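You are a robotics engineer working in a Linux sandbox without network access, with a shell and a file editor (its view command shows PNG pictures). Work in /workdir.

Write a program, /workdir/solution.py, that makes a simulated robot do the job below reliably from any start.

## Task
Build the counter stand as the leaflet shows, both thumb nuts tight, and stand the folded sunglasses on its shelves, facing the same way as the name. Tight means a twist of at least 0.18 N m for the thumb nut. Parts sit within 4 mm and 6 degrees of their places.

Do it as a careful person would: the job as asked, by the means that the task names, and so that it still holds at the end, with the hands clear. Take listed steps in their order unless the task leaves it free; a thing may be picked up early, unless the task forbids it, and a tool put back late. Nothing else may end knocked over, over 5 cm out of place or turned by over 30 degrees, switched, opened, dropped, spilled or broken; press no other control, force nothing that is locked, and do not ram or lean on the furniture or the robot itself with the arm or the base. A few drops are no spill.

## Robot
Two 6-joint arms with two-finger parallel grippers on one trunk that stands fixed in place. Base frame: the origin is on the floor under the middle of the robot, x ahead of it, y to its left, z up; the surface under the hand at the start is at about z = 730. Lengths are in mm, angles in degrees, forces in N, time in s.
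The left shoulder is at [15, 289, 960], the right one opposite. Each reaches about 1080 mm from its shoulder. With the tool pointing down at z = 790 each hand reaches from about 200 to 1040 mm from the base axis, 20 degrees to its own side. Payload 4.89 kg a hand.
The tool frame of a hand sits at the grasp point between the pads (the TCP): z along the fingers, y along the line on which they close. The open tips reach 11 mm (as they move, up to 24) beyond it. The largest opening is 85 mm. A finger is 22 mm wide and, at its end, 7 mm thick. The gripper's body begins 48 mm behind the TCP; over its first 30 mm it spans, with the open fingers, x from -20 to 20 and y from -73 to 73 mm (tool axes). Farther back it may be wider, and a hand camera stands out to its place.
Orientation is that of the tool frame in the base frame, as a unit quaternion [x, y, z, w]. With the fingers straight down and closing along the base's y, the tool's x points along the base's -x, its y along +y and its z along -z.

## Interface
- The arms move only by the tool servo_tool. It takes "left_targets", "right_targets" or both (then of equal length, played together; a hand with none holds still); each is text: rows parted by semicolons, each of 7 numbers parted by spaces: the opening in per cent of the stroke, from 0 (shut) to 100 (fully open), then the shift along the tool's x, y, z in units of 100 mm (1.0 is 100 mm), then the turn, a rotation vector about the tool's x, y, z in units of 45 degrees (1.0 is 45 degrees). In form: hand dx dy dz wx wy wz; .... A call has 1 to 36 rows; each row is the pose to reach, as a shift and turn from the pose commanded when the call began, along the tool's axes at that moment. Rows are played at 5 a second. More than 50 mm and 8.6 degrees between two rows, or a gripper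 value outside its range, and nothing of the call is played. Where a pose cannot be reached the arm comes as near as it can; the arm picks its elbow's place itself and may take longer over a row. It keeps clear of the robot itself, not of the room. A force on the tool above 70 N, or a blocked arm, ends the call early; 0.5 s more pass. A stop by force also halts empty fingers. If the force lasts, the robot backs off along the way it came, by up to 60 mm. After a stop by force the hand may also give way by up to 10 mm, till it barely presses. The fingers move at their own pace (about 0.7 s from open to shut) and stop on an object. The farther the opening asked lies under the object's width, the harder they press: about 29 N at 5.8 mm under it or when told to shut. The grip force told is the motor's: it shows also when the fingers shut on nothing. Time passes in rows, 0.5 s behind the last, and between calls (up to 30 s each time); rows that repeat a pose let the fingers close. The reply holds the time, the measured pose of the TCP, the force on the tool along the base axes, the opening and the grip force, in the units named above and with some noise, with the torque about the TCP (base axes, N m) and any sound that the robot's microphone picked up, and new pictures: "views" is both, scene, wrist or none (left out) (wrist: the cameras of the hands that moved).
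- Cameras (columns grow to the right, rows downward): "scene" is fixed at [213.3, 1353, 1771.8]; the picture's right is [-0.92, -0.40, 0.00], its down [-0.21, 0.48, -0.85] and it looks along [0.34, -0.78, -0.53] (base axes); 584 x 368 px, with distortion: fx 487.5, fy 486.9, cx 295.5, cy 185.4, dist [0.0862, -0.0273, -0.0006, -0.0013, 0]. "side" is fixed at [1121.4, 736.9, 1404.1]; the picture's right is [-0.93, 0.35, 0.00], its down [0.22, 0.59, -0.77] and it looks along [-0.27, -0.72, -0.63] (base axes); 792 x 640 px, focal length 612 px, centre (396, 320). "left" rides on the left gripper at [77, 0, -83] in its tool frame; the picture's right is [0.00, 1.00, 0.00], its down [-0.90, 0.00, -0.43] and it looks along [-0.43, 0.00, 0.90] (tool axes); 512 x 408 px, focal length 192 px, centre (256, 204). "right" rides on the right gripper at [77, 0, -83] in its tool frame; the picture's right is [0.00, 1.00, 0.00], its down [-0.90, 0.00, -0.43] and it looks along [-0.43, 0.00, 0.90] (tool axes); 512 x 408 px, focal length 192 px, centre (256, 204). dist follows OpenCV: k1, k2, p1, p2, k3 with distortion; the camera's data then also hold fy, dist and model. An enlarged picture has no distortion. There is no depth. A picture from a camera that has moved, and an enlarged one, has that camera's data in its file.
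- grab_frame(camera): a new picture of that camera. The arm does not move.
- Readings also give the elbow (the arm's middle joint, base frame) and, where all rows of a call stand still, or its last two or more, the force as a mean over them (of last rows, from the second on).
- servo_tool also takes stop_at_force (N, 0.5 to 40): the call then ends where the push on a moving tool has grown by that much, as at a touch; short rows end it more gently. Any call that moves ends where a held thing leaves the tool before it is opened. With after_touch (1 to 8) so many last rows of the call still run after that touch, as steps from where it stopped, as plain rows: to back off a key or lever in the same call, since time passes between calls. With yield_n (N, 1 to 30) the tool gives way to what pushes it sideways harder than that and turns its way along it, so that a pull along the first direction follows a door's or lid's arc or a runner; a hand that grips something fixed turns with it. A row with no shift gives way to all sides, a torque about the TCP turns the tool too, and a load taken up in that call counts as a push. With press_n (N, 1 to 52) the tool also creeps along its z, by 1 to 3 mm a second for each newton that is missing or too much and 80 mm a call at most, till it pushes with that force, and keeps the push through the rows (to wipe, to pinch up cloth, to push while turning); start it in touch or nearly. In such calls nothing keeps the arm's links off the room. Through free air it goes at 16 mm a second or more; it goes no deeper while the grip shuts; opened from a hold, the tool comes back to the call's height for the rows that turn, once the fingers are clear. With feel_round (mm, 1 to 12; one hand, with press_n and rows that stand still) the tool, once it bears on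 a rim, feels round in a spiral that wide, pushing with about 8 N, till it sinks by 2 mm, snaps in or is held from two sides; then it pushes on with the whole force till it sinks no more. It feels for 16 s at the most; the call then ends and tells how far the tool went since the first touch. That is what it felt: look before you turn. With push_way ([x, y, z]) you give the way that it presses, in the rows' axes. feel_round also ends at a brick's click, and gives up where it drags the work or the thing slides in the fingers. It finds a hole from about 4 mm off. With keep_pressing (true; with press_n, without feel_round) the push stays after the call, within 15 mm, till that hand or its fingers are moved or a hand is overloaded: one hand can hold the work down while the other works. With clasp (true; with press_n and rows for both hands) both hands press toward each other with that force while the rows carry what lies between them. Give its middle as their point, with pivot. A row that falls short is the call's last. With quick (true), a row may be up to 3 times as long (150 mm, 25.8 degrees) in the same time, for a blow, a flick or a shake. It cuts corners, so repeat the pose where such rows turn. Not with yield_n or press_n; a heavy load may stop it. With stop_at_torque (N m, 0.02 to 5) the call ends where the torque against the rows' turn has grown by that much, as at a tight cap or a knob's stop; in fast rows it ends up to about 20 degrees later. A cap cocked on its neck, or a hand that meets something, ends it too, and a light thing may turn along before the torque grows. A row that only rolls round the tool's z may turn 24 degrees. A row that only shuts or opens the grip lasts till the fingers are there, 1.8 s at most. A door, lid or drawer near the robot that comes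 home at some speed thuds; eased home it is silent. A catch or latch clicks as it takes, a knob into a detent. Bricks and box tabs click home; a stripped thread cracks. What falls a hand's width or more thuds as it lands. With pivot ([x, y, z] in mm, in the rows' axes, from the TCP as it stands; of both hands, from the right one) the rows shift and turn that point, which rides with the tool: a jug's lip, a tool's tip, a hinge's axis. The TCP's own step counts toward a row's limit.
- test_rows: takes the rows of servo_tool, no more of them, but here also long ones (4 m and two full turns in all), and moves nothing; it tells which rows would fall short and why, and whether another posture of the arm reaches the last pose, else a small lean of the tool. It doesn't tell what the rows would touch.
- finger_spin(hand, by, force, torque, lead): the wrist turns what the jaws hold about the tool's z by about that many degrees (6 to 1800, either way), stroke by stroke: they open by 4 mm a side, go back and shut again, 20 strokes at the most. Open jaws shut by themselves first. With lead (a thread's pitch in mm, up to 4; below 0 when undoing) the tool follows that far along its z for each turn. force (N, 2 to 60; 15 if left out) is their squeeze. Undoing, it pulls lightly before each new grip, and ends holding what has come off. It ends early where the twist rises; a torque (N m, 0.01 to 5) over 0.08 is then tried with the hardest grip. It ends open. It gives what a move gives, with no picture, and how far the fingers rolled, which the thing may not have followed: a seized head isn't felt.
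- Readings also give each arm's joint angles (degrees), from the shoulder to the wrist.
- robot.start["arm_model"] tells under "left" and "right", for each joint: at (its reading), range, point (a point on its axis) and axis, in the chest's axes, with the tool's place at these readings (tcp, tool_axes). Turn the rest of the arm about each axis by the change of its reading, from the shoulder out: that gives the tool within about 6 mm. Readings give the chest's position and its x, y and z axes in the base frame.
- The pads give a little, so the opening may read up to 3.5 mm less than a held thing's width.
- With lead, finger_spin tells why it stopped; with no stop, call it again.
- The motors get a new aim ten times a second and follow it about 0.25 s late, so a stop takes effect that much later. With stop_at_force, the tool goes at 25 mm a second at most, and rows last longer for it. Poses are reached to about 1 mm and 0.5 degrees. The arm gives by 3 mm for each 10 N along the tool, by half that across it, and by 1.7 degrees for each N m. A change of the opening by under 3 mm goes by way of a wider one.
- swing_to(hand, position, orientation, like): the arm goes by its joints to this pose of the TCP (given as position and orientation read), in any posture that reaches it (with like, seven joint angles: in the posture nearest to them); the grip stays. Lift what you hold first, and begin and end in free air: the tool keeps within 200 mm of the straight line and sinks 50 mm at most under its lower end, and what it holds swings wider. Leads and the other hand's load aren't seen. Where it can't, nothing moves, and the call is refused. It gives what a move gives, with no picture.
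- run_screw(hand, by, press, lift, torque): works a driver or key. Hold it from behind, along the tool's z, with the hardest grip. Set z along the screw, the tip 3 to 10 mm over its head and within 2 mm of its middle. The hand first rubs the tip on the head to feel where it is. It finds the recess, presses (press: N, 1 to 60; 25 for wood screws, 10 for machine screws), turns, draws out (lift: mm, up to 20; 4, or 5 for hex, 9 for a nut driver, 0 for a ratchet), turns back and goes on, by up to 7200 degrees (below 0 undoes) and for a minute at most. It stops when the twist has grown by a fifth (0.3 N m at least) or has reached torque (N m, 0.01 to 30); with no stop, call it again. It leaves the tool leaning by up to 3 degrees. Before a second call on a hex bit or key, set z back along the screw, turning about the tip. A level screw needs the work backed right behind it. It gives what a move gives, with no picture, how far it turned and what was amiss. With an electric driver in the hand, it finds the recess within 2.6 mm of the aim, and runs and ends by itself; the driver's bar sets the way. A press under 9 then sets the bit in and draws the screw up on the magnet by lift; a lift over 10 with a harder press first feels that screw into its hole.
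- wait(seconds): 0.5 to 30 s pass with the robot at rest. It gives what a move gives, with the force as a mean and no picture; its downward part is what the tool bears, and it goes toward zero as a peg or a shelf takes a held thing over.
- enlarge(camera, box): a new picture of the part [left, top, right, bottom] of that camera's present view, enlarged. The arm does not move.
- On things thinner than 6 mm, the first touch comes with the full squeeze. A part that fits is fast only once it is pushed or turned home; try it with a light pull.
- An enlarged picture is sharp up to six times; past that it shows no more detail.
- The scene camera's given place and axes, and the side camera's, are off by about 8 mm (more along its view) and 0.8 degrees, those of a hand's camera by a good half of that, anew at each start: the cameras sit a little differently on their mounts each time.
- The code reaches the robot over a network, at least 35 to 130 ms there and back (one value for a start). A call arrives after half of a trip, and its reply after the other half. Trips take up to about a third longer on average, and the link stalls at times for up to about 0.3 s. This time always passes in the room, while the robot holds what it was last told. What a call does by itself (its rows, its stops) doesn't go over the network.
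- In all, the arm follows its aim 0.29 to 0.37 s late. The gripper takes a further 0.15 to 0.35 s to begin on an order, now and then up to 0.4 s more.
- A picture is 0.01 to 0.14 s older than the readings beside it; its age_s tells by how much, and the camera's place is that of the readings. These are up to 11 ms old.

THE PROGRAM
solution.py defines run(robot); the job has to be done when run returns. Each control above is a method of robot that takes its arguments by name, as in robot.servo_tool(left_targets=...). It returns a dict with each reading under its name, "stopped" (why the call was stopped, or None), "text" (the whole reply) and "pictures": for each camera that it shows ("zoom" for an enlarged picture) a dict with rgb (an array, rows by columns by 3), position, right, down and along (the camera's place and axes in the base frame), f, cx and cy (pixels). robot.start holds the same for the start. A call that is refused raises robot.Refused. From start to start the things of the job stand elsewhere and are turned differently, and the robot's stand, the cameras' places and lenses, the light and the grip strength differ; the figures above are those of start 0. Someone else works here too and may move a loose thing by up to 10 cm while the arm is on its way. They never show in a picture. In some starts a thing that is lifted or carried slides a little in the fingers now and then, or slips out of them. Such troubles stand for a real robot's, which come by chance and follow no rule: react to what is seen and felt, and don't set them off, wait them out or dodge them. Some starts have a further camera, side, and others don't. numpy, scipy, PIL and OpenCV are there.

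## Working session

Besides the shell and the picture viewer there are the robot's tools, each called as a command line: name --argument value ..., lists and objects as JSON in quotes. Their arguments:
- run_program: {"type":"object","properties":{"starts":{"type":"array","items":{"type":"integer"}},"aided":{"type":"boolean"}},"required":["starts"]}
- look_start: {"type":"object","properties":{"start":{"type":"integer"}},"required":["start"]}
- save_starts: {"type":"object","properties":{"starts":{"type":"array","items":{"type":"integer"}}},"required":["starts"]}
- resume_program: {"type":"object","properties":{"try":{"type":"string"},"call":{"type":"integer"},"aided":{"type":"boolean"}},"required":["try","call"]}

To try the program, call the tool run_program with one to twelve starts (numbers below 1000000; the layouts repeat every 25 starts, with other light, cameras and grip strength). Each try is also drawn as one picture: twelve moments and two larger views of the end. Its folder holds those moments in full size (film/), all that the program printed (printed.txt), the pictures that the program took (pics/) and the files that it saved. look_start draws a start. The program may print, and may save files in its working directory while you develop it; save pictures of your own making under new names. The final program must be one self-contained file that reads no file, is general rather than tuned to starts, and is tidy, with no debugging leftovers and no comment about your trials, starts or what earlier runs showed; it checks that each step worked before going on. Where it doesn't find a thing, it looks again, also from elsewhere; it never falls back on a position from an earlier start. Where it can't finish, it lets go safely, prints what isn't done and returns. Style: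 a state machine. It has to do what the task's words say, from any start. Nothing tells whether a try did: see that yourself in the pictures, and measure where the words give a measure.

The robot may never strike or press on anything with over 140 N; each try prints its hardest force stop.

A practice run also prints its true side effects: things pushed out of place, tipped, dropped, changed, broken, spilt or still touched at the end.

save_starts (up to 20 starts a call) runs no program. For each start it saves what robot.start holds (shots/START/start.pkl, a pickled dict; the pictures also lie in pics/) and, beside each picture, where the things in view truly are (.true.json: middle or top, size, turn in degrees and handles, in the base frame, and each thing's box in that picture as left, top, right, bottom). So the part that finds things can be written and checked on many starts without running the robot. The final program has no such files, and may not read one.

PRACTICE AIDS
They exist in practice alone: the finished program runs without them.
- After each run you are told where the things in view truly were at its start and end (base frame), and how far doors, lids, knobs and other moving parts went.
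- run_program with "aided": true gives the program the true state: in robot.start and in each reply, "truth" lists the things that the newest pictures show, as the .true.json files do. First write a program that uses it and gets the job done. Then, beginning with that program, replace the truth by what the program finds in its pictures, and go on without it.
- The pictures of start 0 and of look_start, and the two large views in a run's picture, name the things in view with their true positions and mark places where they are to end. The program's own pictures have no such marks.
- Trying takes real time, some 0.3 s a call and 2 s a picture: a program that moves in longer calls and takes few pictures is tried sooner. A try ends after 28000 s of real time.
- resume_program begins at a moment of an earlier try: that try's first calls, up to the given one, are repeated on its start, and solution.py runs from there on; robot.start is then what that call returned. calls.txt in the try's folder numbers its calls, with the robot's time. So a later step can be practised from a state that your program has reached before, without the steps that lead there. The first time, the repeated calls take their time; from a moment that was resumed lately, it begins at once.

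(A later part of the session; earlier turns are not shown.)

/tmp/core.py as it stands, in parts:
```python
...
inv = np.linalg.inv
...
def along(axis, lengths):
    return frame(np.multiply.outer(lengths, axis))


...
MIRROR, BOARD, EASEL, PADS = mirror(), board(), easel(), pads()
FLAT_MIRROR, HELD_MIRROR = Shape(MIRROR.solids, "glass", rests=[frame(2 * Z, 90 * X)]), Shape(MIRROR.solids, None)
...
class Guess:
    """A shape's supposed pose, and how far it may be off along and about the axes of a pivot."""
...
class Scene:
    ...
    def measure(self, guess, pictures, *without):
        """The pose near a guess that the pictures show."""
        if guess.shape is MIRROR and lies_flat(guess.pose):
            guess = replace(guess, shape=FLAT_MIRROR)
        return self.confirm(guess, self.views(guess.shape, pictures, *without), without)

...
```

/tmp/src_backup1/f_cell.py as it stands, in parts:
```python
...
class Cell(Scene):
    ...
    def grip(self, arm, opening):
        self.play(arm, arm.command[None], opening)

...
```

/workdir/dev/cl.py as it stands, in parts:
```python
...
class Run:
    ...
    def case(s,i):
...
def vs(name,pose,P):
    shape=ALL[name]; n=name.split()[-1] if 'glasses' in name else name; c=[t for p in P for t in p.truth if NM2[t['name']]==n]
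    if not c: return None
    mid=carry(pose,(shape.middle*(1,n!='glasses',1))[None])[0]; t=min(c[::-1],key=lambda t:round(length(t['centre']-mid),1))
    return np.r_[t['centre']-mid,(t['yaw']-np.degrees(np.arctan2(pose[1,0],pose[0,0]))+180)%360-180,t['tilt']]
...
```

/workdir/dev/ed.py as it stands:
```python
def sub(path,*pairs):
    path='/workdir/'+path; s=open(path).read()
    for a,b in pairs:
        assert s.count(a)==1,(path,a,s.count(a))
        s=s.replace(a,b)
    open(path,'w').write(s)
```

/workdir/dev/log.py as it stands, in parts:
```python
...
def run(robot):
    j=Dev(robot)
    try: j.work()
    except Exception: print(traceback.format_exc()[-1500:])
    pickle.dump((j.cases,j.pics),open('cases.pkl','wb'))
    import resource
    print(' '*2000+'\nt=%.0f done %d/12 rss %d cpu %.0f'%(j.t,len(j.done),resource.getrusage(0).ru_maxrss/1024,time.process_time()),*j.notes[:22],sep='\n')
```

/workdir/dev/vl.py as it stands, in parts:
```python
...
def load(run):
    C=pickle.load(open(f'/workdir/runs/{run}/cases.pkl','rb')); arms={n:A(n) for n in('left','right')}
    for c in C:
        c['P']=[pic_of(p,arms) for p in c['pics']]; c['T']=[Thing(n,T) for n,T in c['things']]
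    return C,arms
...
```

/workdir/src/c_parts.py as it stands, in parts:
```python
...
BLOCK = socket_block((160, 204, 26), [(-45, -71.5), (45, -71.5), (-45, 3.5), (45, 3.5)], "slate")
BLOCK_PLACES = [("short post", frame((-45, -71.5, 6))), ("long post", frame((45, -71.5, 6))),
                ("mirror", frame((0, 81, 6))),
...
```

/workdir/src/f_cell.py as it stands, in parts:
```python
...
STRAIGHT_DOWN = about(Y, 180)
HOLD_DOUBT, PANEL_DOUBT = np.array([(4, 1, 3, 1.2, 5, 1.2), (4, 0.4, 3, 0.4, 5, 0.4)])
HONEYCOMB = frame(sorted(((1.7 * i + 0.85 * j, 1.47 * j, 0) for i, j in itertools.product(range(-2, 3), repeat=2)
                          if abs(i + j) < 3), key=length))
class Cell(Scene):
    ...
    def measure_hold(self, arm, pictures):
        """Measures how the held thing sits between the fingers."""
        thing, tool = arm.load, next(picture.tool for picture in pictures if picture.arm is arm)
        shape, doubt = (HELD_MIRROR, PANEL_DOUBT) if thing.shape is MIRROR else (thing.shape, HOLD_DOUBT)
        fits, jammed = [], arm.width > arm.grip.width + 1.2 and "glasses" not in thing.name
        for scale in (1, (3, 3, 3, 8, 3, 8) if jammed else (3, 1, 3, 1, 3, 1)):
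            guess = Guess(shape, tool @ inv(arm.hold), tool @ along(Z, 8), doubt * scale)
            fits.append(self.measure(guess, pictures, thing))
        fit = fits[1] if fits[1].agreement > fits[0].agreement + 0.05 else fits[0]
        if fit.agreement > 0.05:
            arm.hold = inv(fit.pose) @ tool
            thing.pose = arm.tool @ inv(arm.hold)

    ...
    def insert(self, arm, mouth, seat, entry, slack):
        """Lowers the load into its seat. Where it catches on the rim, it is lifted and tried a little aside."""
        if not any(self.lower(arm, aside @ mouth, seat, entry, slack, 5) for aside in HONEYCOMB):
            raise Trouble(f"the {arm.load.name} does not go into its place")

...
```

View /tmp/m.png

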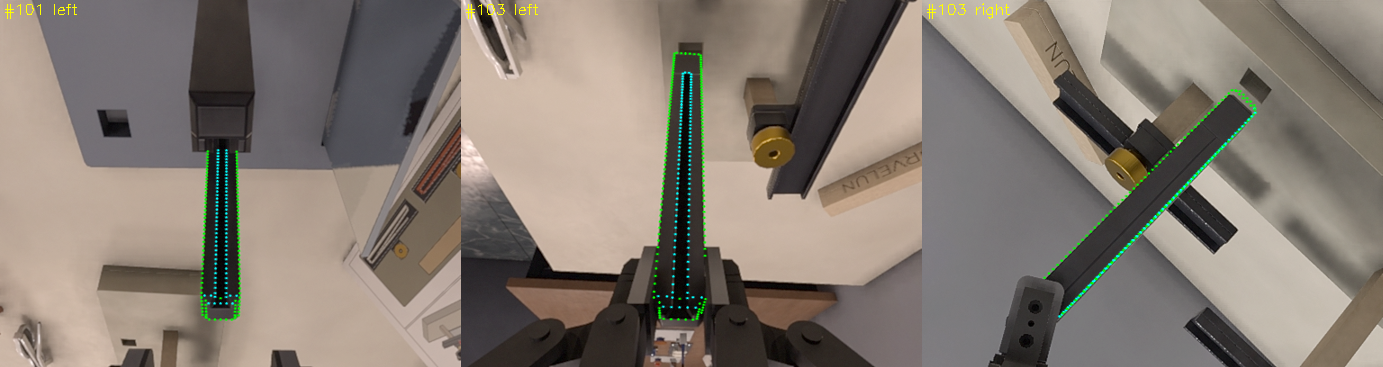

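```bash
cd /workdir/dev && cat > t18.py <<'EOF'
from cl import *
import glob,collections
half=int(sys.argv[1]); out=[]
V={'1.2':(4,1,3,1.2,5,1.2),'0.6':(4,.7,3,.6,5,.6),'0.35':(4,.5,3,.35,5,.35)}
for r in sorted(glob.glob('/workdir/runs/02[02]_start*')+glob.glob('/workdir/runs/018_start4*'))[half::2]:
    run=r.split('/')[-1]; R=Run(run)
    for i,c in enumerate(R.C):
        if c['kind']=='measure' and c['state']=='mount' and c['guess'][2][4]==5 and c['guess'][2][0]==4 and c['shape'] in('short post','long post','upright','board','shelf','nut'):
            S,g,P,wo=R.case(i); row={}
            for k,d in V.items():
                f=S.measure(replace(g,doubt=np.array(d,float)),P,*wo); e=vs(c['shape'],f.pose,P)
                row[k]=(e,f.pose,f.quality,f.agreement)
            out.append((run,i,c['shape'],row))
pickle.dump(out,open(f'/tmp/t18_{half}.pkl','wb'))
EOF
(timeout 560 python3 t18.py 0 > /tmp/a.txt 2>&1 &) ; time timeout 560 python3 t18.py 1; sleep 10; cat /tmp/a.txt
cat > t19.py <<'EOF'
import pickle,numpy as np
np.set_printoptions(precision=2,suppress=True,linewidth=200)
D=sum((pickle.load(open(f'/tmp/t18_{h}.pkl','rb')) for h in(0,1)),[])
for s in('short post','long post','upright','board','shelf','nut'):
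    for k in D[0][3]:
        E=np.array([d[3][k][0] for d in D if d[2]==s and d[3][k][0] is not None]); y=(E[:,3]+45)%90-45; xy=np.hypot(E[:,0],E[:,1])
        tilt=np.array([np.degrees(np.arccos(min(1,d[3][k][1][2,2]))) for d in D if d[2]==s and d[3][k][0] is not None])-E[:,4]
        print('%-10s %4s n%d xy rms %.2f max %.1f | z rms %.2f max %.1f | yaw rms %.2f max %.1f | tilt rms %.2f max %.1f'%(s,k,len(E),np.sqrt((xy**2).mean()),xy.max(),E[:,2].std(),abs(E[:,2]).max(),np.sqrt((y**2).mean()),abs(y).max(),tilt.std(),abs(tilt).max()))
EOF
python3 t19.py
```

```text
import 1.8
real	3m24.822s
user	3m21.042s
sys	0m0.694s
Traceback (most recent call last):
  File "/workdir/dev/t19.py", line 3, in <module>
    D=sum((pickle.load(open(f'/tmp/t18_{h}.pkl','rb')) for h in(0,1)),[])
  File "/workdir/dev/t19.py", line 3, in <genexpr>
    D=sum((pickle.load(open(f'/tmp/t18_{h}.pkl','rb')) for h in(0,1)),[])
                       ~~~~^^^^^^^^^^^^^^^^^^^^^^^^^^
FileNotFoundError: [Errno 2] No such file or directory: '/tmp/t18_0.pkl'
```

```bash
cd /workdir/dev && while pgrep -f t18.py >/dev/null; do sleep 3; done; cat /tmp/a.txt; python3 t19.py
```

```text
import 1.8
short post  1.2 n23 xy rms 0.59 max 0.9 | z rms 0.37 max 0.9 | yaw rms 0.47 max 1.0 | tilt rms 0.37 max 0.6
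short post  0.6 n23 xy rms 0.59 max 0.9 | z rms 0.36 max 0.9 | yaw rms 0.37 max 0.8 | tilt rms 0.37 max 0.6
short post 0.35 n23 xy rms 0.59 max 0.9 | z rms 0.37 max 1.0 | yaw rms 0.36 max 0.6 | tilt rms 0.40 max 0.6
long post   1.2 n23 xy rms 0.53 max 0.9 | z rms 0.43 max 0.9 | yaw rms 0.65 max 2.0 | tilt rms 0.39 max 0.7
long post   0.6 n23 xy rms 0.52 max 1.0 | z rms 0.40 max 0.9 | yaw rms 0.38 max 0.9 | tilt rms 0.38 max 0.8
long post  0.35 n23 xy rms 0.52 max 1.0 | z rms 0.39 max 0.8 | yaw rms 0.35 max 0.7 | tilt rms 0.38 max 0.7
upright     1.2 n49 xy rms 0.65 max 1.5 | z rms 3.26 max 22.3 | yaw rms 0.90 max 3.2 | tilt rms 0.40 max 0.9
upright     0.6 n49 xy rms 0.59 max 1.5 | z rms 3.20 max 22.3 | yaw rms 0.65 max 2.6 | tilt rms 0.36 max 0.7
upright    0.35 n49 xy rms 0.59 max 1.5 | z rms 3.25 max 22.3 | yaw rms 0.68 max 2.9 | tilt rms 0.35 max 0.6
board       1.2 n23 xy rms 1.06 max 4.2 | z rms 1.01 max 4.8 | yaw rms 0.37 max 0.9 | tilt rms 3.54 max 16.8
board       0.6 n23 xy rms 1.03 max 4.2 | z rms 1.02 max 4.8 | yaw rms 0.38 max 1.0 | tilt rms 3.48 max 16.8
board      0.35 n23 xy rms 1.03 max 4.2 | z rms 1.02 max 4.7 | yaw rms 0.31 max 0.6 | tilt rms 3.47 max 16.8
shelf       1.2 n46 xy rms 0.51 max 1.0 | z rms 0.38 max 0.9 | yaw rms 0.33 max 0.6 | tilt rms 0.47 max 1.6
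shelf       0.6 n46 xy rms 0.51 max 1.0 | z rms 0.37 max 0.9 | yaw rms 0.33 max 0.6 | tilt rms 0.48 max 1.6
shelf      0.35 n46 xy rms 0.51 max 1.0 | z rms 0.37 max 0.9 | yaw rms 0.34 max 0.6 | tilt rms 0.49 max 1.6
nut         1.2 n46 xy rms 0.50 max 0.8 | z rms 0.43 max 0.9 | yaw rms 24.14 max 43.6 | tilt rms 0.61 max 1.5
nut         0.6 n46 xy rms 0.50 max 0.8 | z rms 0.42 max 0.9 | yaw rms 24.14 max 43.7 | tilt rms 0.62 max 1.6
nut        0.35 n46 xy rms 0.50 max 0.8 | z rms 0.42 max 0.9 | yaw rms 24.14 max 43.7 | tilt rms 0.63 max 1.7
```

```bash
cd /workdir && cat > /tmp/e5.py <<'EOF'
import sys; sys.path.insert(0,'/workdir/dev')
from ed import sub
sub('src/f_cell.py',('''HOLD_DOUBT, PANEL_DOUBT = np.array([(4, 1, 3, 1.2, 5, 1.2), (4, 0.4, 3, 0.4, 5, 0.4)])
''','''FIRM_HOLD_DOUBT = np.array([4, 0.5, 3, 0.4, 5, 0.4])
SOFT_HOLD_DOUBT = np.array([4, 1, 3, 1.2, 5, 1.2])
JAMMED_HOLD_DOUBT = np.array([12, 3, 9, 10, 15, 10])
'''),('''        shape, doubt = (HELD_MIRROR, PANEL_DOUBT) if thing.shape is MIRROR else (thing.shape, HOLD_DOUBT)
        fits, jammed = [], arm.width > arm.grip.width + 1.2 and "glasses" not in thing.name
        for scale in (1, (3, 3, 3, 8, 3, 8) if jammed else (3, 1, 3, 1, 3, 1)):
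            guess = Guess(shape, tool @ inv(arm.hold), tool @ along(Z, 8), doubt * scale)
            fits.append(self.measure(guess, pictures, thing))
''','''        shape, soft = HELD_MIRROR if thing.shape is MIRROR else thing.shape, "glasses" in thing.name
        usual, jammed = SOFT_HOLD_DOUBT if soft else FIRM_HOLD_DOUBT, arm.width > arm.grip.width + 1.2 and not soft
        fits = [self.measure(Guess(shape, tool @ inv(arm.hold), tool @ along(Z, 8), doubt), pictures, thing)
                for doubt in (usual, JAMMED_HOLD_DOUBT if jammed else usual * (3, 1, 3, 1, 3, 1))]
'''))
sub('dev/log.py',("print(' '*2000+","print(' '*2500+"))
EOF
python3 /tmp/e5.py && ./build.sh dev/log.py && cd dev && python3 fake.py '[3]' | cut -c1-300
```

```text
import 1.5
3 done 12 t 822 calls 356 pics 106 cpu 60 [] {} []
```

run_program --starts '[200,202,204,205,207,208,209,211,212,214,217,218]' --aided true

```text
start 200: the program ran to its end; ended at 1130 s after 586 calls; force stops 0; side effects: none; picture: runs/023_start200/film.png
truly, at the start (base frame, mm): concrete foot middle [832.0, -104.0, 748.0], turned 71.0 degrees; short maple post middle [733.0, 236.0, 787.0], turned -86.0 degrees; small shelf middle [760.0, -460.0, 740.0], turned 105.0 degrees; sample sunglasses middle [639.0, -13.0, 752.0], turned -98.0 degrees; long maple post middle [740.0, 146.0, 814.0], turned -86.0 degrees; small shelf middle [949.0, -441.0, 740.0], turned -92.0 degrees; sample sunglasses middle [677.0, -167.0, 751.0], turned -90.0 degrees; grooved upright middle [808.0, 241.0, 825.0], turned -86.0 degrees; grooved upright middle [815.0, 152.0, 825.0], turned 94.0 degrees; mirror panel middle [890.0, 202.0, 801.0], turned -86.0 degrees; name board middle [1116.0, -389.0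, 746.0], turned -117.0 degrees; thumb nut middle [637.0, -238.0, 738.0], turned -61.0 degrees; thumb nut middle [654.0, -422.0, 738.0], turned -154.0 degrees; white sample sunglasses right temple middle [691.0, -171.0, 756.0], turned to 87.6 degrees (shut 88.0, open 0.0); white sample sunglasses left temple middle [686.0, -163.0, 756.0], turned to 88.0 degrees (shut 88.0, open 0.0)
truly, at the end (base frame, mm): concrete foot middle [832.0, -104.0, 748.0], turned 71.0 degrees; short maple post middle [810.0, -189.0, 789.0], turned -19.0 degrees; small shelf middle [831.0, -196.0, 818.0], turned 71.0 degrees; sample sunglasses middle [851.0, -203.0, 835.0], turned 72.0 degrees; long maple post middle [868.0, -23.0, 816.0], turned -19.0 degrees; small shelf middle [889.0, -30.0, 873.0], turned 71.0 degrees; sample sunglasses middle [908.0, -37.0, 889.0], turned 71.0 degrees; grooved upright middle [807.0, -29.0, 827.0], turned -109.0 degrees; grooved upright middle [767.0, -147.0, 827.0], turned 71.0 degrees; mirror panel middle [786.0, -89.0, 831.0], turned -109.0 degrees; name board middle [788.0, -88.0, 920.0], turned 71.0 degrees; thumb nut middle [812.0, -190.0, 836.0], turned 32.0 degrees; thumb nut middle [870.0, -23.0, 891.0], turned -54.0 degrees
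truly, parts that move: white sample sunglasses right temple turns from 88 (shut) to 0 (open) degrees: 87.6 at the start, 87.6 to 88 on the way, 87.6 at the end; white sample sunglasses left temple turns from 88 (shut) to 0 (open) degrees: 88 at the start, 88 to 88 on the way, 88 at the end; orange sample sunglasses left temple turns from 88 (shut) to 0 (open) degrees: 88 at the start, 88 to 88 on the way, 88 at the end; orange sample sunglasses right temple turns from 88 (shut) to 0 (open) degrees: 87.6 at the start, 87.6 to 88 on the way, 87.6 at the end
                                                                                                                                                                                                                                                                                                                                                                                                                                                                                                                                                                                                                                                                                                                                                                                                                                                                                                                                                                                                                                                                                                                                                                                                                                                                                                                                                                                                                                                                                                                                                                                                                                                                                                                                                                                                                                                                                                             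                                                                                                                                                                                                                                                                                                                                                                                                                                                                                                                                                                                                                                                    
t=1130 done 12/12 rss 208 cpu 155

start 202: the program ran to its end; ended at 1363 s after 611 calls; force stops 0; side effects: none; picture: runs/023_start202/film.png
truly, at the start (base frame, mm): concrete foot middle [830.0, -75.0, 748.0], turned 107.0 degrees; short maple post middle [677.0, 256.0, 787.0], turned -66.0 degrees; small shelf middle [757.0, -516.0, 740.0], turned -43.0 degrees; sample sunglasses middle [631.0, -69.0, 752.0], turned -88.0 degrees; long maple post middle [713.0, 173.0, 814.0], turned -66.0 degrees; small shelf middle [897.0, -380.0, 740.0], turned -89.0 degrees; sample sunglasses middle [669.0, -244.0, 751.0], turned -84.0 degrees; grooved upright middle [746.0, 286.0, 825.0], turned -66.0 degrees; grooved upright middle [782.0, 203.0, 825.0], turned 114.0 degrees; mirror panel middle [836.0, 276.0, 801.0], turned -66.0 degrees; name board middle [1067.0, -334.0, 746.0], turned -157.0 degrees; thumb nut middle [816.0, -345.0, 738.0], turned 69.0 degrees; thumb nut middle [729.0, -334.0, 738.0], turned 173.0 degrees; white sample sunglasses left temple middle [678.0, -239.0, 756.0], turned to 88.0 degrees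 (shut 88.0, open 0.0); white sample sunglasses right temple middle [684.0, -247.0, 756.0], turned to 87.6 degrees (shut 88.0, open 0.0); orange sample sunglasses right temple middle [645.0, -72.0, 757.0], turned to 87.6 degrees (shut 88.0, open 0.0)
truly, at the end (base frame, mm): concrete foot middle [830.0, -75.0, 748.0], turned 107.0 degrees; short maple post middle [862.0, -158.0, 789.0], turned -163.0 degrees; small shelf middle [882.0, -151.0, 818.0], turned 107.0 degrees; sample sunglasses middle [903.0, -146.0, 835.0], turned 108.0 degrees; long maple post middle [812.0, 11.0, 816.0], turned 107.0 degrees; small shelf middle [833.0, 17.0, 873.0], turned 107.0 degrees; sample sunglasses middle [853.0, 23.0, 889.0], turned 108.0 degrees; grooved upright middle [801.0, -149.0, 827.0], turned 107.0 degrees; grooved upright middle [766.0, -30.0, 827.0], turned -73.0 degrees; mirror panel middle [783.0, -90.0, 831.0], turned -73.0 degrees; name board middle [784.0, -89.0, 920.0], turned 107.0 degrees; thumb nut middle [863.0, -157.0, 836.0], turned -166.0 degrees; thumb nut middle [814.0, 11.0, 891.0], turned -65.0 degrees
truly, parts that move: white sample sunglasses left temple turns from 88 (shut) to 0 (open) degrees: 88 at the start, 88 to 88 on the way, 88 at the end; white sample sunglasses right temple turns from 88 (shut) to 0 (open) degrees: 87.6 at the start, 87.6 to 88 on the way, 87.6 at the end; orange sample sunglasses right temple turns from 88 (shut) to 0 (open) degrees: 87.6 at the start, 87.6 to 88 on the way, 87.6 at the end; orange sample sunglasses left temple turns from 88 (shut) to 0 (open) degrees: 88 at the start, 88 to 88 on the way, 88 at the end
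                                                                                                                                                                                                                                                                                                                                                                                                                                                                                                                                                                                                                                                                                                                                                                                                                                                                                                                                                                                                                                                                                                                                                                                                                                                                                                                                                                                                                                                                                                                                                                                                                                                                                                                                                                                                                                                                                                                                                                                                                                                                                                                                                                                                                                                                                                                                                                                 
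t=1363 done 12/12 rss 213 cpu 255
341 mount: the shelf slipped out of the hand
341 recover shelf
346 search shelf
528 mount heard: thud
528 mount: the nut slipped out of the hand
528 recover nut
533 search nut

start 204: the program ran to its end; ended at 1592 s after 768 calls; force stops 0; side effects: none; picture: runs/023_start204/film.png
truly, at the start (base frame, mm): concrete foot middle [882.0, -177.0, 748.0], turned -2.0 degrees; short maple post middle [767.0, 251.0, 787.0], turned -98.0 degrees; small shelf middle [783.0, -370.0, 740.0], turned -82.0 degrees; sample sunglasses middle [631.0, -112.0, 752.0], turned -88.0 degrees; long maple post middle [754.0, 162.0, 814.0], turned -98.0 degrees; small shelf middle [944.0, -425.0, 740.0], turned -109.0 degrees; sample sunglasses middle [683.0, -198.0, 751.0], turned -89.0 degrees; grooved upright middle [841.0, 241.0, 825.0], turned -98.0 degrees; grooved upright middle [829.0, 151.0, 825.0], turned 82.0 degrees; mirror panel middle [913.0, 185.0, 801.0], turned -98.0 degrees; name board middle [1100.0, -356.0, 746.0], turned 126.0 degrees; thumb nut middle [707.0, -498.0, 738.0], turned -26.0 degrees; thumb nut middle [663.0, -327.0, 738.0], turned -103.0 degrees; drilled block middle [832.0, 196.0, 743.0], turned -98.0 degrees; white sample sunglasses right temple middle [698.0, -202.0, 756.0], turned to 87.6 degrees (shut 88.0, open 0.0); white sample sunglasses left temple middle [692.0, -194.0, 756.0], turned to 88.0 degrees (shut 88.0, open 0.0)
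truly, at the end (base frame, mm): concrete foot middle [882.0, -177.0, 748.0], turned -2.0 degrees; short maple post middle [794.0, -181.0, 789.0], turned 178.0 degrees; small shelf middle [793.0, -203.0, 818.0], turned -2.0 degrees; sample sunglasses middle [792.0, -224.0, 835.0], turned -1.0 degrees; long maple post middle [970.0, -188.0, 816.0], turned -92.0 degrees; small shelf middle [969.0, -210.0, 873.0], turned -3.0 degrees; sample sunglasses middle [969.0, -231.0, 889.0], turned -2.0 degrees; grooved upright middle [822.0, -127.0, 827.0], turned -2.0 degrees; grooved upright middle [946.0, -131.0, 827.0], turned 178.0 degrees; mirror panel middle [884.0, -129.0, 831.0], turned -2.0 degrees; name board middle [883.0, -129.0, 920.0], turned -2.0 degrees; thumb nut middle [794.0, -182.0, 836.0], turned 64.0 degrees; thumb nut middle [970.0, -190.0, 891.0], turned -134.0 degrees
truly, parts that move: white sample sunglasses right temple turns from 88 (shut) to 0 (open) degrees: 87.6 at the start, 87.6 to 88 on the way, 87.6 at the end; white sample sunglasses left temple turns from 88 (shut) to 0 (open) degrees: 88 at the start, 88 to 88 on the way, 88 at the end; orange sample sunglasses right temple turns from 88 (shut) to 0 (open) degrees: 87.6 at the start, 87.6 to 88 on the way, 87.6 at the end; orange sample sunglasses left temple turns from 88 (shut) to 0 (open) degrees: 88 at the start, 88 to 88 on the way, 88 at the end
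                                                                                                                                                                                                                                                                                                                                                                                                                                                                                                                                                                                                                                                                                                                                                                                                                                                                                                                                                                                                                                                                                                                                                                                                                                                                                                                                                                                                                                                                                                                                                                                                                                                                                                                                                                                                                                                                                                                                                                                                                                                                                                                                                                                                                                                                                                                                                           
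t=1592 done 12/12 rss 214 cpu 200
170 mount heard: thud
170 mount: the short post slipped out of the hand
170 recover short post
176 search short post
1526 mount: the white glasses has shifted in the hand
1526 recover white glasses

start 205: the program ran to its end; ended at 1388 s after 671 calls; force stops 0; side effects: none; picture: runs/023_start205/film.png
truly, at the start (base frame, mm): concrete foot middle [851.0, -104.0, 748.0], turned -91.0 degrees; short maple post middle [755.0, 228.0, 787.0], turned -88.0 degrees; small shelf middle [775.0, -359.0, 740.0], turned -8.0 degrees; sample sunglasses middle [637.0, -70.0, 752.0], turned -77.0 degrees; long maple post middle [759.0, 138.0, 814.0], turned -88.0 degrees; small shelf middle [1060.0, -248.0, 740.0], turned -176.0 degrees; sample sunglasses middle [660.0, -223.0, 751.0], turned -114.0 degrees; grooved upright middle [830.0, 232.0, 825.0], turned -88.0 degrees; grooved upright middle [834.0, 142.0, 825.0], turned 92.0 degrees; mirror panel middle [910.0, 190.0, 801.0], turned -88.0 degrees; name board middle [1041.0, -467.0, 746.0], turned -68.0 degrees; thumb nut middle [651.0, -468.0, 738.0], turned 11.0 degrees; thumb nut middle [746.0, -159.0, 738.0], turned 174.0 degrees; white sample sunglasses right temple middle [671.0, -233.0, 756.0], turned to 87.6 degrees (shut 88.0, open 0.0); white sample sunglasses left temple middle [670.0, -223.0, 756.0], turned to 88.0 degrees (shut 88.0, open 0.0); orange sample sunglasses right temple middle [651.0, -70.0, 757.0], turned to 87.6 degrees (shut 88.0, open 0.0)
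truly, at the end (base frame, mm): concrete foot middle [851.0, -104.0, 748.0], turned -91.0 degrees; short maple post middle [846.0, -16.0, 789.0], turned -91.0 degrees; small shelf middle [824.0, -16.0, 818.0], turned -90.0 degrees; sample sunglasses middle [803.0, -15.0, 835.0], turned -90.0 degrees; long maple post middle [842.0, -191.0, 816.0], turned 179.0 degrees; small shelf middle [819.0, -191.0, 873.0], turned -91.0 degrees; sample sunglasses middle [800.0, -192.0, 889.0], turned -91.0 degrees; grooved upright middle [900.0, -43.0, 827.0], turned -91.0 degrees; grooved upright middle [898.0, -167.0, 827.0], turned 88.0 degrees; mirror panel middle [899.0, -105.0, 831.0], turned -91.0 degrees; name board middle [899.0, -104.0, 920.0], turned -92.0 degrees; thumb nut middle [845.0, -16.0, 836.0], turned 156.0 degrees; thumb nut middle [840.0, -191.0, 891.0], turned -160.0 degrees
truly, parts that move: white sample sunglasses right temple turns from 88 (shut) to 0 (open) degrees: 87.6 at the start, 87.6 to 88 on the way, 87.6 at the end; white sample sunglasses left temple turns from 88 (shut) to 0 (open) degrees: 88 at the start, 88 to 88 on the way, 88 at the end; orange sample sunglasses right temple turns from 88 (shut) to 0 (open) degrees: 87.6 at the start, 87.6 to 88 on the way, 87.6 at the end; orange sample sunglasses left temple turns from 88 (shut) to 0 (open) degrees: 88 at the start, 88 to 88 on the way, 88 at the end
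                                                                                                                                                                                                                                                                                                                                                                                                                                                                                                                                                                                                                                                                                                                                                                                                                                                                                                                                                                                                                                                                                                                                                                                                                                                                                                                                                                                                                                                                                                                                                                                                                                                                                                                                                                                                                                                                                                                                                                                                                                                                                                                                                                                                                                                                                                                                                                                                        
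t=1388 done 12/12 rss 210 cpu 262
358 take: the nut is no longer between the fingers
358 recover nut
826 mount: the upright slipped out of the hand
826 recover upright
831 search upright

start 207: the program ran to its end; ended at 1132 s after 638 calls; force stops 0; side effects: none; picture: runs/023_start207/film.png
truly, at the start (base frame, mm): concrete foot middle [839.0, -2.0, 748.0], turned -94.0 degrees; short maple post middle [807.0, 344.0, 787.0], turned -76.0 degrees; small shelf middle [739.0, -355.0, 740.0], turned 112.0 degrees; sample sunglasses middle [703.0, 115.0, 752.0], turned -110.0 degrees; long maple post middle [828.0, 257.0, 814.0], turned -76.0 degrees; small shelf middle [932.0, -380.0, 740.0], turned -76.0 degrees; sample sunglasses middle [663.0, -91.0, 751.0], turned -70.0 degrees; grooved upright middle [880.0, 362.0, 825.0], turned -76.0 degrees; grooved upright middle [901.0, 275.0, 825.0], turned 104.0 degrees; mirror panel middle [966.0, 337.0, 801.0], turned -76.0 degrees; name board middle [1065.0, -163.0, 746.0], turned 73.0 degrees; thumb nut middle [793.0, -212.0, 738.0], turned -115.0 degrees; thumb nut middle [740.0, -482.0, 738.0], turned -160.0 degrees; orange sample sunglasses left temple middle [713.0, 116.0, 757.0], turned to 88.0 degrees (shut 88.0, open 0.0); orange sample sunglasses right temple middle [715.0, 107.0, 757.0], turned to 87.6 degrees (shut 88.0, open 0.0); white sample sunglasses right temple middle [678.0, -90.0, 756.0], turned to 87.6 degrees (shut 88.0, open 0.0)
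truly, at the end (base frame, mm): concrete foot middle [839.0, -2.0, 748.0], turned -94.0 degrees; short maple post middle [838.0, 86.0, 789.0], turned -94.0 degrees; small shelf middle [804.0, -88.0, 873.0], turned -94.0 degrees; sample sunglasses middle [795.0, 89.0, 835.0], turned -93.0 degrees; long maple post middle [826.0, -89.0, 816.0], turned -94.0 degrees; small shelf middle [816.0, 87.0, 818.0], turned -94.0 degrees; sample sunglasses middle [784.0, -86.0, 889.0], turned -93.0 degrees; grooved upright middle [891.0, 57.0, 827.0], turned -94.0 degrees; grooved upright middle [883.0, -67.0, 827.0], turned 87.0 degrees; mirror panel middle [887.0, -6.0, 831.0], turned -93.0 degrees; name board middle [887.0, -5.0, 920.0], turned -93.0 degrees; thumb nut middle [836.0, 86.0, 836.0], turned -155.0 degrees; thumb nut middle [824.0, -89.0, 891.0], turned 120.0 degrees
truly, parts that move: orange sample sunglasses left temple turns from 88 (shut) to 0 (open) degrees: 88 at the start, 88 to 88 on the way, 88 at the end; orange sample sunglasses right temple turns from 88 (shut) to 0 (open) degrees: 87.6 at the start, 87.6 to 88 on the way, 87.6 at the end; white sample sunglasses right temple turns from 88 (shut) to 0 (open) degrees: 87.6 at the start, 87.6 to 88 on the way, 87.6 at the end; white sample sunglasses left temple turns from 88 (shut) to 0 (open) degrees: 88 at the start, 88 to 88 on the way, 88 at the end
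                                                                                                                                                                                                                                                                                                                                                                                                                                                                                                                                                                                                                                                                                                                                                                                                                                                                                                                                                                                                                                                                                                                                                                                                                                                                                                                                                                                                                                                                                                                                                                                                                                                                                                                                                                                                                                                                                                                                                                                                                                                                                                                                                                                                                                                                                                                                                                                                                                                                                                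                                                                 
t=1132 done 12/12 rss 213 cpu 169

start 208: the program ran to its end; ended at 1190 s after 603 calls; force stops 0; side effects: none; picture: runs/023_start208/film.png
truly, at the start (base frame, mm): concrete foot middle [848.0, -50.0, 748.0], turned -90.0 degrees; short maple post middle [738.0, 279.0, 787.0], turned -95.0 degrees; small shelf middle [778.0, -412.0, 740.0], turned 69.0 degrees; sample sunglasses middle [706.0, 23.0, 752.0], turned -79.0 degrees; long maple post middle [730.0, 189.0, 814.0], turned -95.0 degrees; small shelf middle [944.0, -342.0, 740.0], turned 66.0 degrees; sample sunglasses middle [649.0, -166.0, 751.0], turned -110.0 degrees; grooved upright middle [812.0, 273.0, 825.0], turned -95.0 degrees; grooved upright middle [805.0, 183.0, 825.0], turned 85.0 degrees; mirror panel middle [887.0, 221.0, 801.0], turned -95.0 degrees; name board middle [1031.0, -134.0, 746.0], turned 23.0 degrees; thumb nut middle [741.0, -92.0, 738.0], turned 70.0 degrees; thumb nut middle [731.0, -259.0, 738.0], turned 134.0 degrees; white sample sunglasses right temple middle [661.0, -174.0, 756.0], turned to 87.6 degrees (shut 88.0, open 0.0); white sample sunglasses left temple middle [659.0, -165.0, 756.0], turned to 88.0 degrees (shut 88.0, open 0.0); orange sample sunglasses left temple middle [714.0, 29.0, 757.0], turned to 88.0 degrees (shut 88.0, open 0.0)
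truly, at the end (base frame, mm): concrete foot middle [848.0, -50.0, 748.0], turned -90.0 degrees; short maple post middle [841.0, 38.0, 789.0], turned -90.0 degrees; small shelf middle [819.0, 38.0, 818.0], turned -89.0 degrees; sample sunglasses middle [799.0, 38.0, 835.0], turned -89.0 degrees; long maple post middle [840.0, -138.0, 816.0], turned -90.0 degrees; small shelf middle [818.0, -138.0, 873.0], turned -89.0 degrees; sample sunglasses middle [797.0, -138.0, 889.0], turned -88.0 degrees; grooved upright middle [896.0, 12.0, 827.0], turned -90.0 degrees; grooved upright middle [896.0, -112.0, 827.0], turned 90.0 degrees; mirror panel middle [895.0, -50.0, 831.0], turned -90.0 degrees; name board middle [895.0, -50.0, 920.0], turned -90.0 degrees; thumb nut middle [838.0, -138.0, 891.0], turned 80.0 degrees; thumb nut middle [840.0, 38.0, 836.0], turned -137.0 degrees
truly, parts that move: white sample sunglasses right temple turns from 88 (shut) to 0 (open) degrees: 87.6 at the start, 87.6 to 88 on the way, 87.6 at the end; white sample sunglasses left temple turns from 88 (shut) to 0 (open) degrees: 88 at the start, 88 to 88 on the way, 88 at the end; orange sample sunglasses left temple turns from 88 (shut) to 0 (open) degrees: 88 at the start, 88 to 88 on the way, 88 at the end; orange sample sunglasses right temple turns from 88 (shut) to 0 (open) degrees: 87.6 at the start, 87.6 to 88 on the way, 87.6 at the end
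                                                                                                                                                                                                                                                                                                                                                                                                                                                                                                                                                                                                                                                                                                                                                                                                                                                                                                                                                                                                                                                                                                                                                                                                                                                                                                                                                                                                                                                                                                                                                                                                                                                                                                                                                                                                                                                                                                                                                                                                                                                                                                                                                                                                                                                                                                                                                                                                                                                                                                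                                                                 
t=1190 done 12/12 rss 207 cpu 166

start 209: the program ran to its end; ended at 1248 s after 633 calls; force stops 0; side effects: none; picture: runs/023_start209/film.png
truly, at the start (base frame, mm): concrete foot middle [852.0, -65.0, 748.0], turned 91.0 degrees; short maple post middle [767.0, 265.0, 787.0], turned -75.0 degrees; small shelf middle [873.0, -409.0, 740.0], turned -37.0 degrees; sample sunglasses middle [710.0, 33.0, 752.0], turned -83.0 degrees; long maple post middle [790.0, 178.0, 814.0], turned -75.0 degrees; small shelf middle [1023.0, -221.0, 740.0], turned 174.0 degrees; sample sunglasses middle [686.0, -263.0, 751.0], turned -87.0 degrees; grooved upright middle [840.0, 285.0, 825.0], turned -75.0 degrees; grooved upright middle [863.0, 198.0, 825.0], turned 105.0 degrees; mirror panel middle [927.0, 261.0, 801.0], turned -75.0 degrees; name board middle [1049.0, -80.0, 746.0], turned -92.0 degrees; thumb nut middle [652.0, -428.0, 738.0], turned -132.0 degrees; thumb nut middle [744.0, -205.0, 738.0], turned 153.0 degrees; orange sample sunglasses left temple middle [718.0, 38.0, 757.0], turned to 88.0 degrees (shut 88.0, open 0.0); orange sample sunglasses right temple middle [725.0, 31.0, 757.0], turned to 87.6 degrees (shut 88.0, open 0.0); drilled block middle [848.0, 240.0, 743.0], turned -75.0 degrees
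truly, at the end (base frame, mm): concrete foot middle [852.0, -65.0, 748.0], turned 91.0 degrees; short maple post middle [859.0, -153.0, 789.0], turned 1.0 degrees; small shelf middle [881.0, -153.0, 818.0], turned 91.0 degrees; sample sunglasses middle [902.0, -152.0, 835.0], turned 91.0 degrees; long maple post middle [858.0, 23.0, 816.0], turned -89.0 degrees; small shelf middle [880.0, 23.0, 873.0], turned 91.0 degrees; sample sunglasses middle [900.0, 23.0, 889.0], turned 91.0 degrees; grooved upright middle [803.0, -4.0, 827.0], turned -90.0 degrees; grooved upright middle [804.0, -127.0, 827.0], turned 91.0 degrees; mirror panel middle [803.0, -65.0, 831.0], turned -89.0 degrees; name board middle [804.0, -65.0, 920.0], turned 90.0 degrees; thumb nut middle [861.0, -153.0, 836.0], turned -5.0 degrees; thumb nut middle [860.0, 23.0, 891.0], turned -171.0 degrees
truly, parts that move: orange sample sunglasses left temple turns from 88 (shut) to 0 (open) degrees: 88 at the start, 88 to 88 on the way, 88 at the end; orange sample sunglasses right temple turns from 88 (shut) to 0 (open) degrees: 87.6 at the start, 87.6 to 88 on the way, 87.6 at the end; white sample sunglasses left temple turns from 88 (shut) to 0 (open) degrees: 88 at the start, 88 to 88 on the way, 88 at the end; white sample sunglasses right temple turns from 88 (shut) to 0 (open) degrees: 87.6 at the start, 87.6 to 88 on the way, 87.6 at the end
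                                                                                                                                                                                                                                                                                                                                                                                                                                                                                                                                                                                                                                                                                                                                                                                                                                                                                                                                                                                                                                                                                                                                                                                                                                                                                                                                                                                                                                                                                                                                                                                                                                                                                                                                                                                                                                                                                                                                                                                                                                                                                                                                                                                                                                                                                                                                                                                                                                                                                                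                                                                 
t=1248 done 12/12 rss 203 cpu 179

start 211: the program ran to its end; ended at 1361 s after 658 calls; force stops 0; side effects: none; picture: runs/023_start211/film.png
truly, at the start (base frame, mm): concrete foot middle [812.0, -32.0, 748.0], turned -83.0 degrees; short maple post middle [687.0, 379.0, 787.0], turned -105.0 degrees; small shelf middle [849.0, -434.0, 740.0], turned 8.0 degrees; sample sunglasses middle [646.0, 100.0, 752.0], turned -93.0 degrees; long maple post middle [664.0, 292.0, 814.0], turned -105.0 degrees; small shelf middle [1049.0, -76.0, 740.0], turned -138.0 degrees; sample sunglasses middle [692.0, -139.0, 751.0], turned -100.0 degrees; grooved upright middle [760.0, 361.0, 825.0], turned -105.0 degrees; grooved upright middle [737.0, 273.0, 825.0], turned 75.0 degrees; mirror panel middle [824.0, 297.0, 801.0], turned -105.0 degrees; name board middle [984.0, -288.0, 746.0], turned 8.0 degrees; thumb nut middle [630.0, -72.0, 738.0], turned -176.0 degrees; thumb nut middle [642.0, -304.0, 738.0], turned 52.0 degrees; orange sample sunglasses left temple middle [655.0, 103.0, 757.0], turned to 88.0 degrees (shut 88.0, open 0.0); orange sample sunglasses right temple middle [660.0, 95.0, 757.0], turned to 87.6 degrees (shut 88.0, open 0.0); drilled block middle [745.0, 318.0, 743.0], turned -105.0 degrees
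truly, at the end (base frame, mm): concrete foot middle [812.0, -32.0, 748.0], turned -83.0 degrees; short maple post middle [794.0, 55.0, 789.0], turned -83.0 degrees; small shelf middle [773.0, 52.0, 818.0], turned -84.0 degrees; sample sunglasses middle [753.0, 49.0, 835.0], turned -83.0 degrees; long maple post middle [814.0, -120.0, 816.0], turned -83.0 degrees; small shelf middle [792.0, -123.0, 873.0], turned -83.0 degrees; sample sunglasses middle [772.0, -125.0, 889.0], turned -82.0 degrees; grooved upright middle [852.0, 35.0, 827.0], turned -83.0 degrees; grooved upright middle [866.0, -88.0, 827.0], turned 97.0 degrees; mirror panel middle [860.0, -28.0, 831.0], turned -84.0 degrees; name board middle [859.0, -27.0, 920.0], turned -83.0 degrees; thumb nut middle [793.0, 55.0, 836.0], turned -109.0 degrees; thumb nut middle [812.0, -120.0, 891.0], turned -41.0 degrees
truly, parts that move: orange sample sunglasses left temple turns from 88 (shut) to 0 (open) degrees: 88 at the start, 88 to 88 on the way, 88 at the end; orange sample sunglasses right temple turns from 88 (shut) to 0 (open) degrees: 87.6 at the start, 87.6 to 88 on the way, 87.6 at the end; white sample sunglasses right temple turns from 88 (shut) to 0 (open) degrees: 87.6 at the start, 87.6 to 88 on the way, 87.6 at the end; white sample sunglasses left temple turns from 88 (shut) to 0 (open) degrees: 88 at the start, 88 to 88 on the way, 88 at the end
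                                                                                                                                                                                                                                                                                                                                                                                                                                                                                                                                                                                                                                                                                                                                                                                                                                                                                                                                                                                                                                                                                                                                                                                                                                                                                                                                                                                                                                                                                                                                                                                                                                                                                                                                                                                                                                                                                                                                                                                                                                                                                                                                                                                                                                                                                                                                                                                                                                                            
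t=1361 done 12/12 rss 210 cpu 278
315 put_down: the shelf slipped out of the hand
315 recover shelf
320 search shelf
936 search mirror

start 212: the program ran to its end; ended at 1325 s after 650 calls; force stops 0; side effects: none; picture: runs/023_start212/film.png
truly, at the start (base frame, mm): concrete foot middle [846.0, 35.0, 748.0], turned -89.0 degrees; short maple post middle [701.0, 360.0, 787.0], turned -70.0 degrees; small shelf middle [751.0, -281.0, 740.0], turned 71.0 degrees; sample sunglasses middle [697.0, 101.0, 752.0], turned -110.0 degrees; long maple post middle [732.0, 275.0, 814.0], turned -70.0 degrees; small shelf middle [938.0, -301.0, 740.0], turned -96.0 degrees; sample sunglasses middle [636.0, -98.0, 751.0], turned -94.0 degrees; grooved upright middle [772.0, 385.0, 825.0], turned -70.0 degrees; grooved upright middle [803.0, 301.0, 825.0], turned 110.0 degrees; mirror panel middle [861.0, 370.0, 801.0], turned -70.0 degrees; name board middle [1103.0, -280.0, 746.0], turned -56.0 degrees; thumb nut middle [640.0, -319.0, 738.0], turned -57.0 degrees; thumb nut middle [866.0, -365.0, 738.0], turned 95.0 degrees; white sample sunglasses right temple middle [650.0, -103.0, 756.0], turned to 87.6 degrees (shut 88.0, open 0.0); white sample sunglasses left temple middle [645.0, -94.0, 756.0], turned to 88.0 degrees (shut 88.0, open 0.0); orange sample sunglasses left temple middle [707.0, 101.0, 757.0], turned to 88.0 degrees (shut 88.0, open 0.0)
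truly, at the end (base frame, mm): concrete foot middle [846.0, 35.0, 748.0], turned -89.0 degrees; short maple post middle [838.0, 123.0, 789.0], turned -89.0 degrees; small shelf middle [817.0, 122.0, 818.0], turned -88.0 degrees; sample sunglasses middle [797.0, 122.0, 835.0], turned -87.0 degrees; long maple post middle [840.0, -53.0, 816.0], turned -89.0 degrees; small shelf middle [817.0, -54.0, 873.0], turned -88.0 degrees; sample sunglasses middle [797.0, -55.0, 889.0], turned -87.0 degrees; grooved upright middle [894.0, 97.0, 827.0], turned -89.0 degrees; grooved upright middle [895.0, -27.0, 827.0], turned 91.0 degrees; mirror panel middle [894.0, 35.0, 831.0], turned -90.0 degrees; name board middle [894.0, 35.0, 920.0], turned -89.0 degrees; thumb nut middle [837.0, 123.0, 836.0], turned -32.0 degrees; thumb nut middle [838.0, -53.0, 891.0], turned 23.0 degrees
truly, parts that move: white sample sunglasses right temple turns from 88 (shut) to 0 (open) degrees: 87.6 at the start, 87.6 to 87.9 on the way, 87.6 at the end; white sample sunglasses left temple turns from 88 (shut) to 0 (open) degrees: 88 at the start, 88 to 88 on the way, 88 at the end; orange sample sunglasses left temple turns from 88 (shut) to 0 (open) degrees: 88 at the start, 88 to 88 on the way, 88 at the end; orange sample sunglasses right temple turns from 88 (shut) to 0 (open) degrees: 87.6 at the start, 87.6 to 88 on the way, 87.6 at the end
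                                                                                                                                                                                                                                                                                                                                                                                                                                                                                                                                                                                                                                                                                                                                                                                                                                                                                                                                                                                                                                                                                                                                                                                                                                                                                                                                                                                                                                                                                                                                                                                                                                                                                                                                                                                                                                                                                                                                                                                                                                                                                                                                                                                                                                                                                                                                                                         
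t=1325 done 12/12 rss 208 cpu 265
310 mount heard: thud
310 mount: the shelf slipped out of the hand
310 recover shelf
315 search shelf
476 take: the nut is no longer between the fingers
476 recover nut
490 search nut

start 214: the program ran to its end; ended at 1389 s after 689 calls; force stops 0; side effects: none; picture: runs/023_start214/film.png
truly, at the start (base frame, mm): concrete foot middle [836.0, -34.0, 748.0], turned 80.0 degrees; short maple post middle [762.0, 294.0, 787.0], turned -73.0 degrees; small shelf middle [778.0, -378.0, 740.0], turned -107.0 degrees; sample sunglasses middle [664.0, 87.0, 752.0], turned -80.0 degrees; long maple post middle [788.0, 207.0, 814.0], turned -73.0 degrees; small shelf middle [1021.0, -56.0, 740.0], turned -60.0 degrees; sample sunglasses middle [706.0, -146.0, 751.0], turned -85.0 degrees; grooved upright middle [834.0, 315.0, 825.0], turned -73.0 degrees; grooved upright middle [860.0, 229.0, 825.0], turned 107.0 degrees; mirror panel middle [922.0, 294.0, 801.0], turned -73.0 degrees; name board middle [1032.0, -299.0, 746.0], turned -85.0 degrees; thumb nut middle [682.0, -440.0, 738.0], turned -27.0 degrees; thumb nut middle [916.0, -264.0, 738.0], turned 154.0 degrees; white sample sunglasses right temple middle [721.0, -149.0, 756.0], turned to 87.6 degrees (shut 88.0, open 0.0); white sample sunglasses left temple middle [715.0, -141.0, 756.0], turned to 88.0 degrees (shut 88.0, open 0.0); orange sample sunglasses left temple middle [672.0, 92.0, 757.0], turned to 88.0 degrees (shut 88.0, open 0.0)
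truly, at the end (base frame, mm): concrete foot middle [836.0, -34.0, 748.0], turned 80.0 degrees; short maple post middle [827.0, -122.0, 789.0], turned -100.0 degrees; small shelf middle [849.0, -126.0, 818.0], turned 79.0 degrees; sample sunglasses middle [870.0, -130.0, 835.0], turned 80.0 degrees; long maple post middle [860.0, 51.0, 816.0], turned 170.0 degrees; small shelf middle [882.0, 47.0, 873.0], turned 80.0 degrees; sample sunglasses middle [904.0, 43.0, 889.0], turned 81.0 degrees; grooved upright middle [778.0, -86.0, 827.0], turned 80.0 degrees; grooved upright middle [800.0, 36.0, 827.0], turned -101.0 degrees; mirror panel middle [789.0, -25.0, 831.0], turned -100.0 degrees; name board middle [789.0, -24.0, 920.0], turned 80.0 degrees; thumb nut middle [829.0, -122.0, 836.0], turned 39.0 degrees; thumb nut middle [862.0, 51.0, 891.0], turned 166.0 degrees
truly, parts that move: white sample sunglasses right temple turns from 88 (shut) to 0 (open) degrees: 87.6 at the start, 87.6 to 88 on the way, 87.6 at the end; white sample sunglasses left temple turns from 88 (shut) to 0 (open) degrees: 88 at the start, 88 to 88 on the way, 88 at the end; orange sample sunglasses left temple turns from 88 (shut) to 0 (open) degrees: 88 at the start, 88 to 88 on the way, 88 at the end; orange sample sunglasses right temple turns from 88 (shut) to 0 (open) degrees: 87.6 at the start, 87.6 to 88 on the way, 87.6 at the end
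                                                                                                                                                                                                                                                                                                                                                                                                                                                                                                                                                                                                                                                                                                                                                                                                                                                                                                                                                                                                                                                                                                                                                                                                                                                                                                                                                                                                                                                                                                                                                                                                                                                                                                                                                                                                                                                                                                                                                                                                                                                                                                                                                                                                                                                                                                                                              
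t=1389 done 12/12 rss 209 cpu 221
266 take: the shelf is no longer between the fingers
266 recover shelf
632 take: the nut slipped out of the hand
632 recover nut
638 search nut
1255 take: the right hand met something
1255 recover white glasses

start 217: the program ran to its end; ended at 1348 s after 714 calls; force stops 0; side effects: none; picture: runs/023_start217/film.png
truly, at the start (base frame, mm): concrete foot middle [938.0, -152.0, 748.0], turned 177.0 degrees; short maple post middle [758.0, 99.0, 787.0], turned -64.0 degrees; small shelf middle [790.0, -474.0, 740.0], turned 90.0 degrees; sample sunglasses middle [644.0, -11.0, 752.0], turned -102.0 degrees; long maple post middle [798.0, 19.0, 814.0], turned -64.0 degrees; small shelf middle [941.0, -404.0, 740.0], turned -77.0 degrees; sample sunglasses middle [679.0, -246.0, 751.0], turned -81.0 degrees; grooved upright middle [825.0, 132.0, 825.0], turned -64.0 degrees; grooved upright middle [865.0, 52.0, 825.0], turned 116.0 degrees; mirror panel middle [916.0, 127.0, 801.0], turned -64.0 degrees; name board middle [1078.0, -375.0, 746.0], turned -90.0 degrees; thumb nut middle [708.0, -497.0, 738.0], turned -26.0 degrees; thumb nut middle [728.0, -201.0, 738.0], turned 39.0 degrees; orange sample sunglasses left temple middle [654.0, -9.0, 757.0], turned to 88.0 degrees (shut 88.0, open 0.0); orange sample sunglasses right temple middle [657.0, -18.0, 757.0], turned to 87.6 degrees (shut 88.0, open 0.0); white sample sunglasses right temple middle [693.0, -247.0, 756.0], turned to 87.6 degrees (shut 88.0, open 0.0)
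truly, at the end (base frame, mm): concrete foot middle [938.0, -152.0, 748.0], turned 177.0 degrees; short maple post middle [1026.0, -150.0, 789.0], turned -93.0 degrees; small shelf middle [1027.0, -128.0, 818.0], turned 177.0 degrees; sample sunglasses middle [1029.0, -108.0, 835.0], turned 178.0 degrees; long maple post middle [851.0, -141.0, 816.0], turned 177.0 degrees; small shelf middle [851.0, -119.0, 873.0], turned 177.0 degrees; sample sunglasses middle [853.0, -99.0, 889.0], turned 178.0 degrees; grooved upright middle [998.0, -203.0, 827.0], turned 177.0 degrees; grooved upright middle [874.0, -198.0, 827.0], turned -2.0 degrees; mirror panel middle [936.0, -200.0, 831.0], turned 178.0 degrees; name board middle [935.0, -201.0, 920.0], turned 177.0 degrees; thumb nut middle [1026.0, -148.0, 836.0], turned 155.0 degrees; thumb nut middle [851.0, -139.0, 891.0], turned 53.0 degrees
truly, parts that move: orange sample sunglasses left temple turns from 88 (shut) to 0 (open) degrees: 88 at the start, 88 to 88 on the way, 88 at the end; orange sample sunglasses right temple turns from 88 (shut) to 0 (open) degrees: 87.6 at the start, 87.6 to 88 on the way, 87.6 at the end; white sample sunglasses right temple turns from 88 (shut) to 0 (open) degrees: 87.6 at the start, 87.6 to 87.9 on the way, 87.6 at the end; white sample sunglasses left temple turns from 88 (shut) to 0 (open) degrees: 88 at the start, 88 to 88 on the way, 88 at the end
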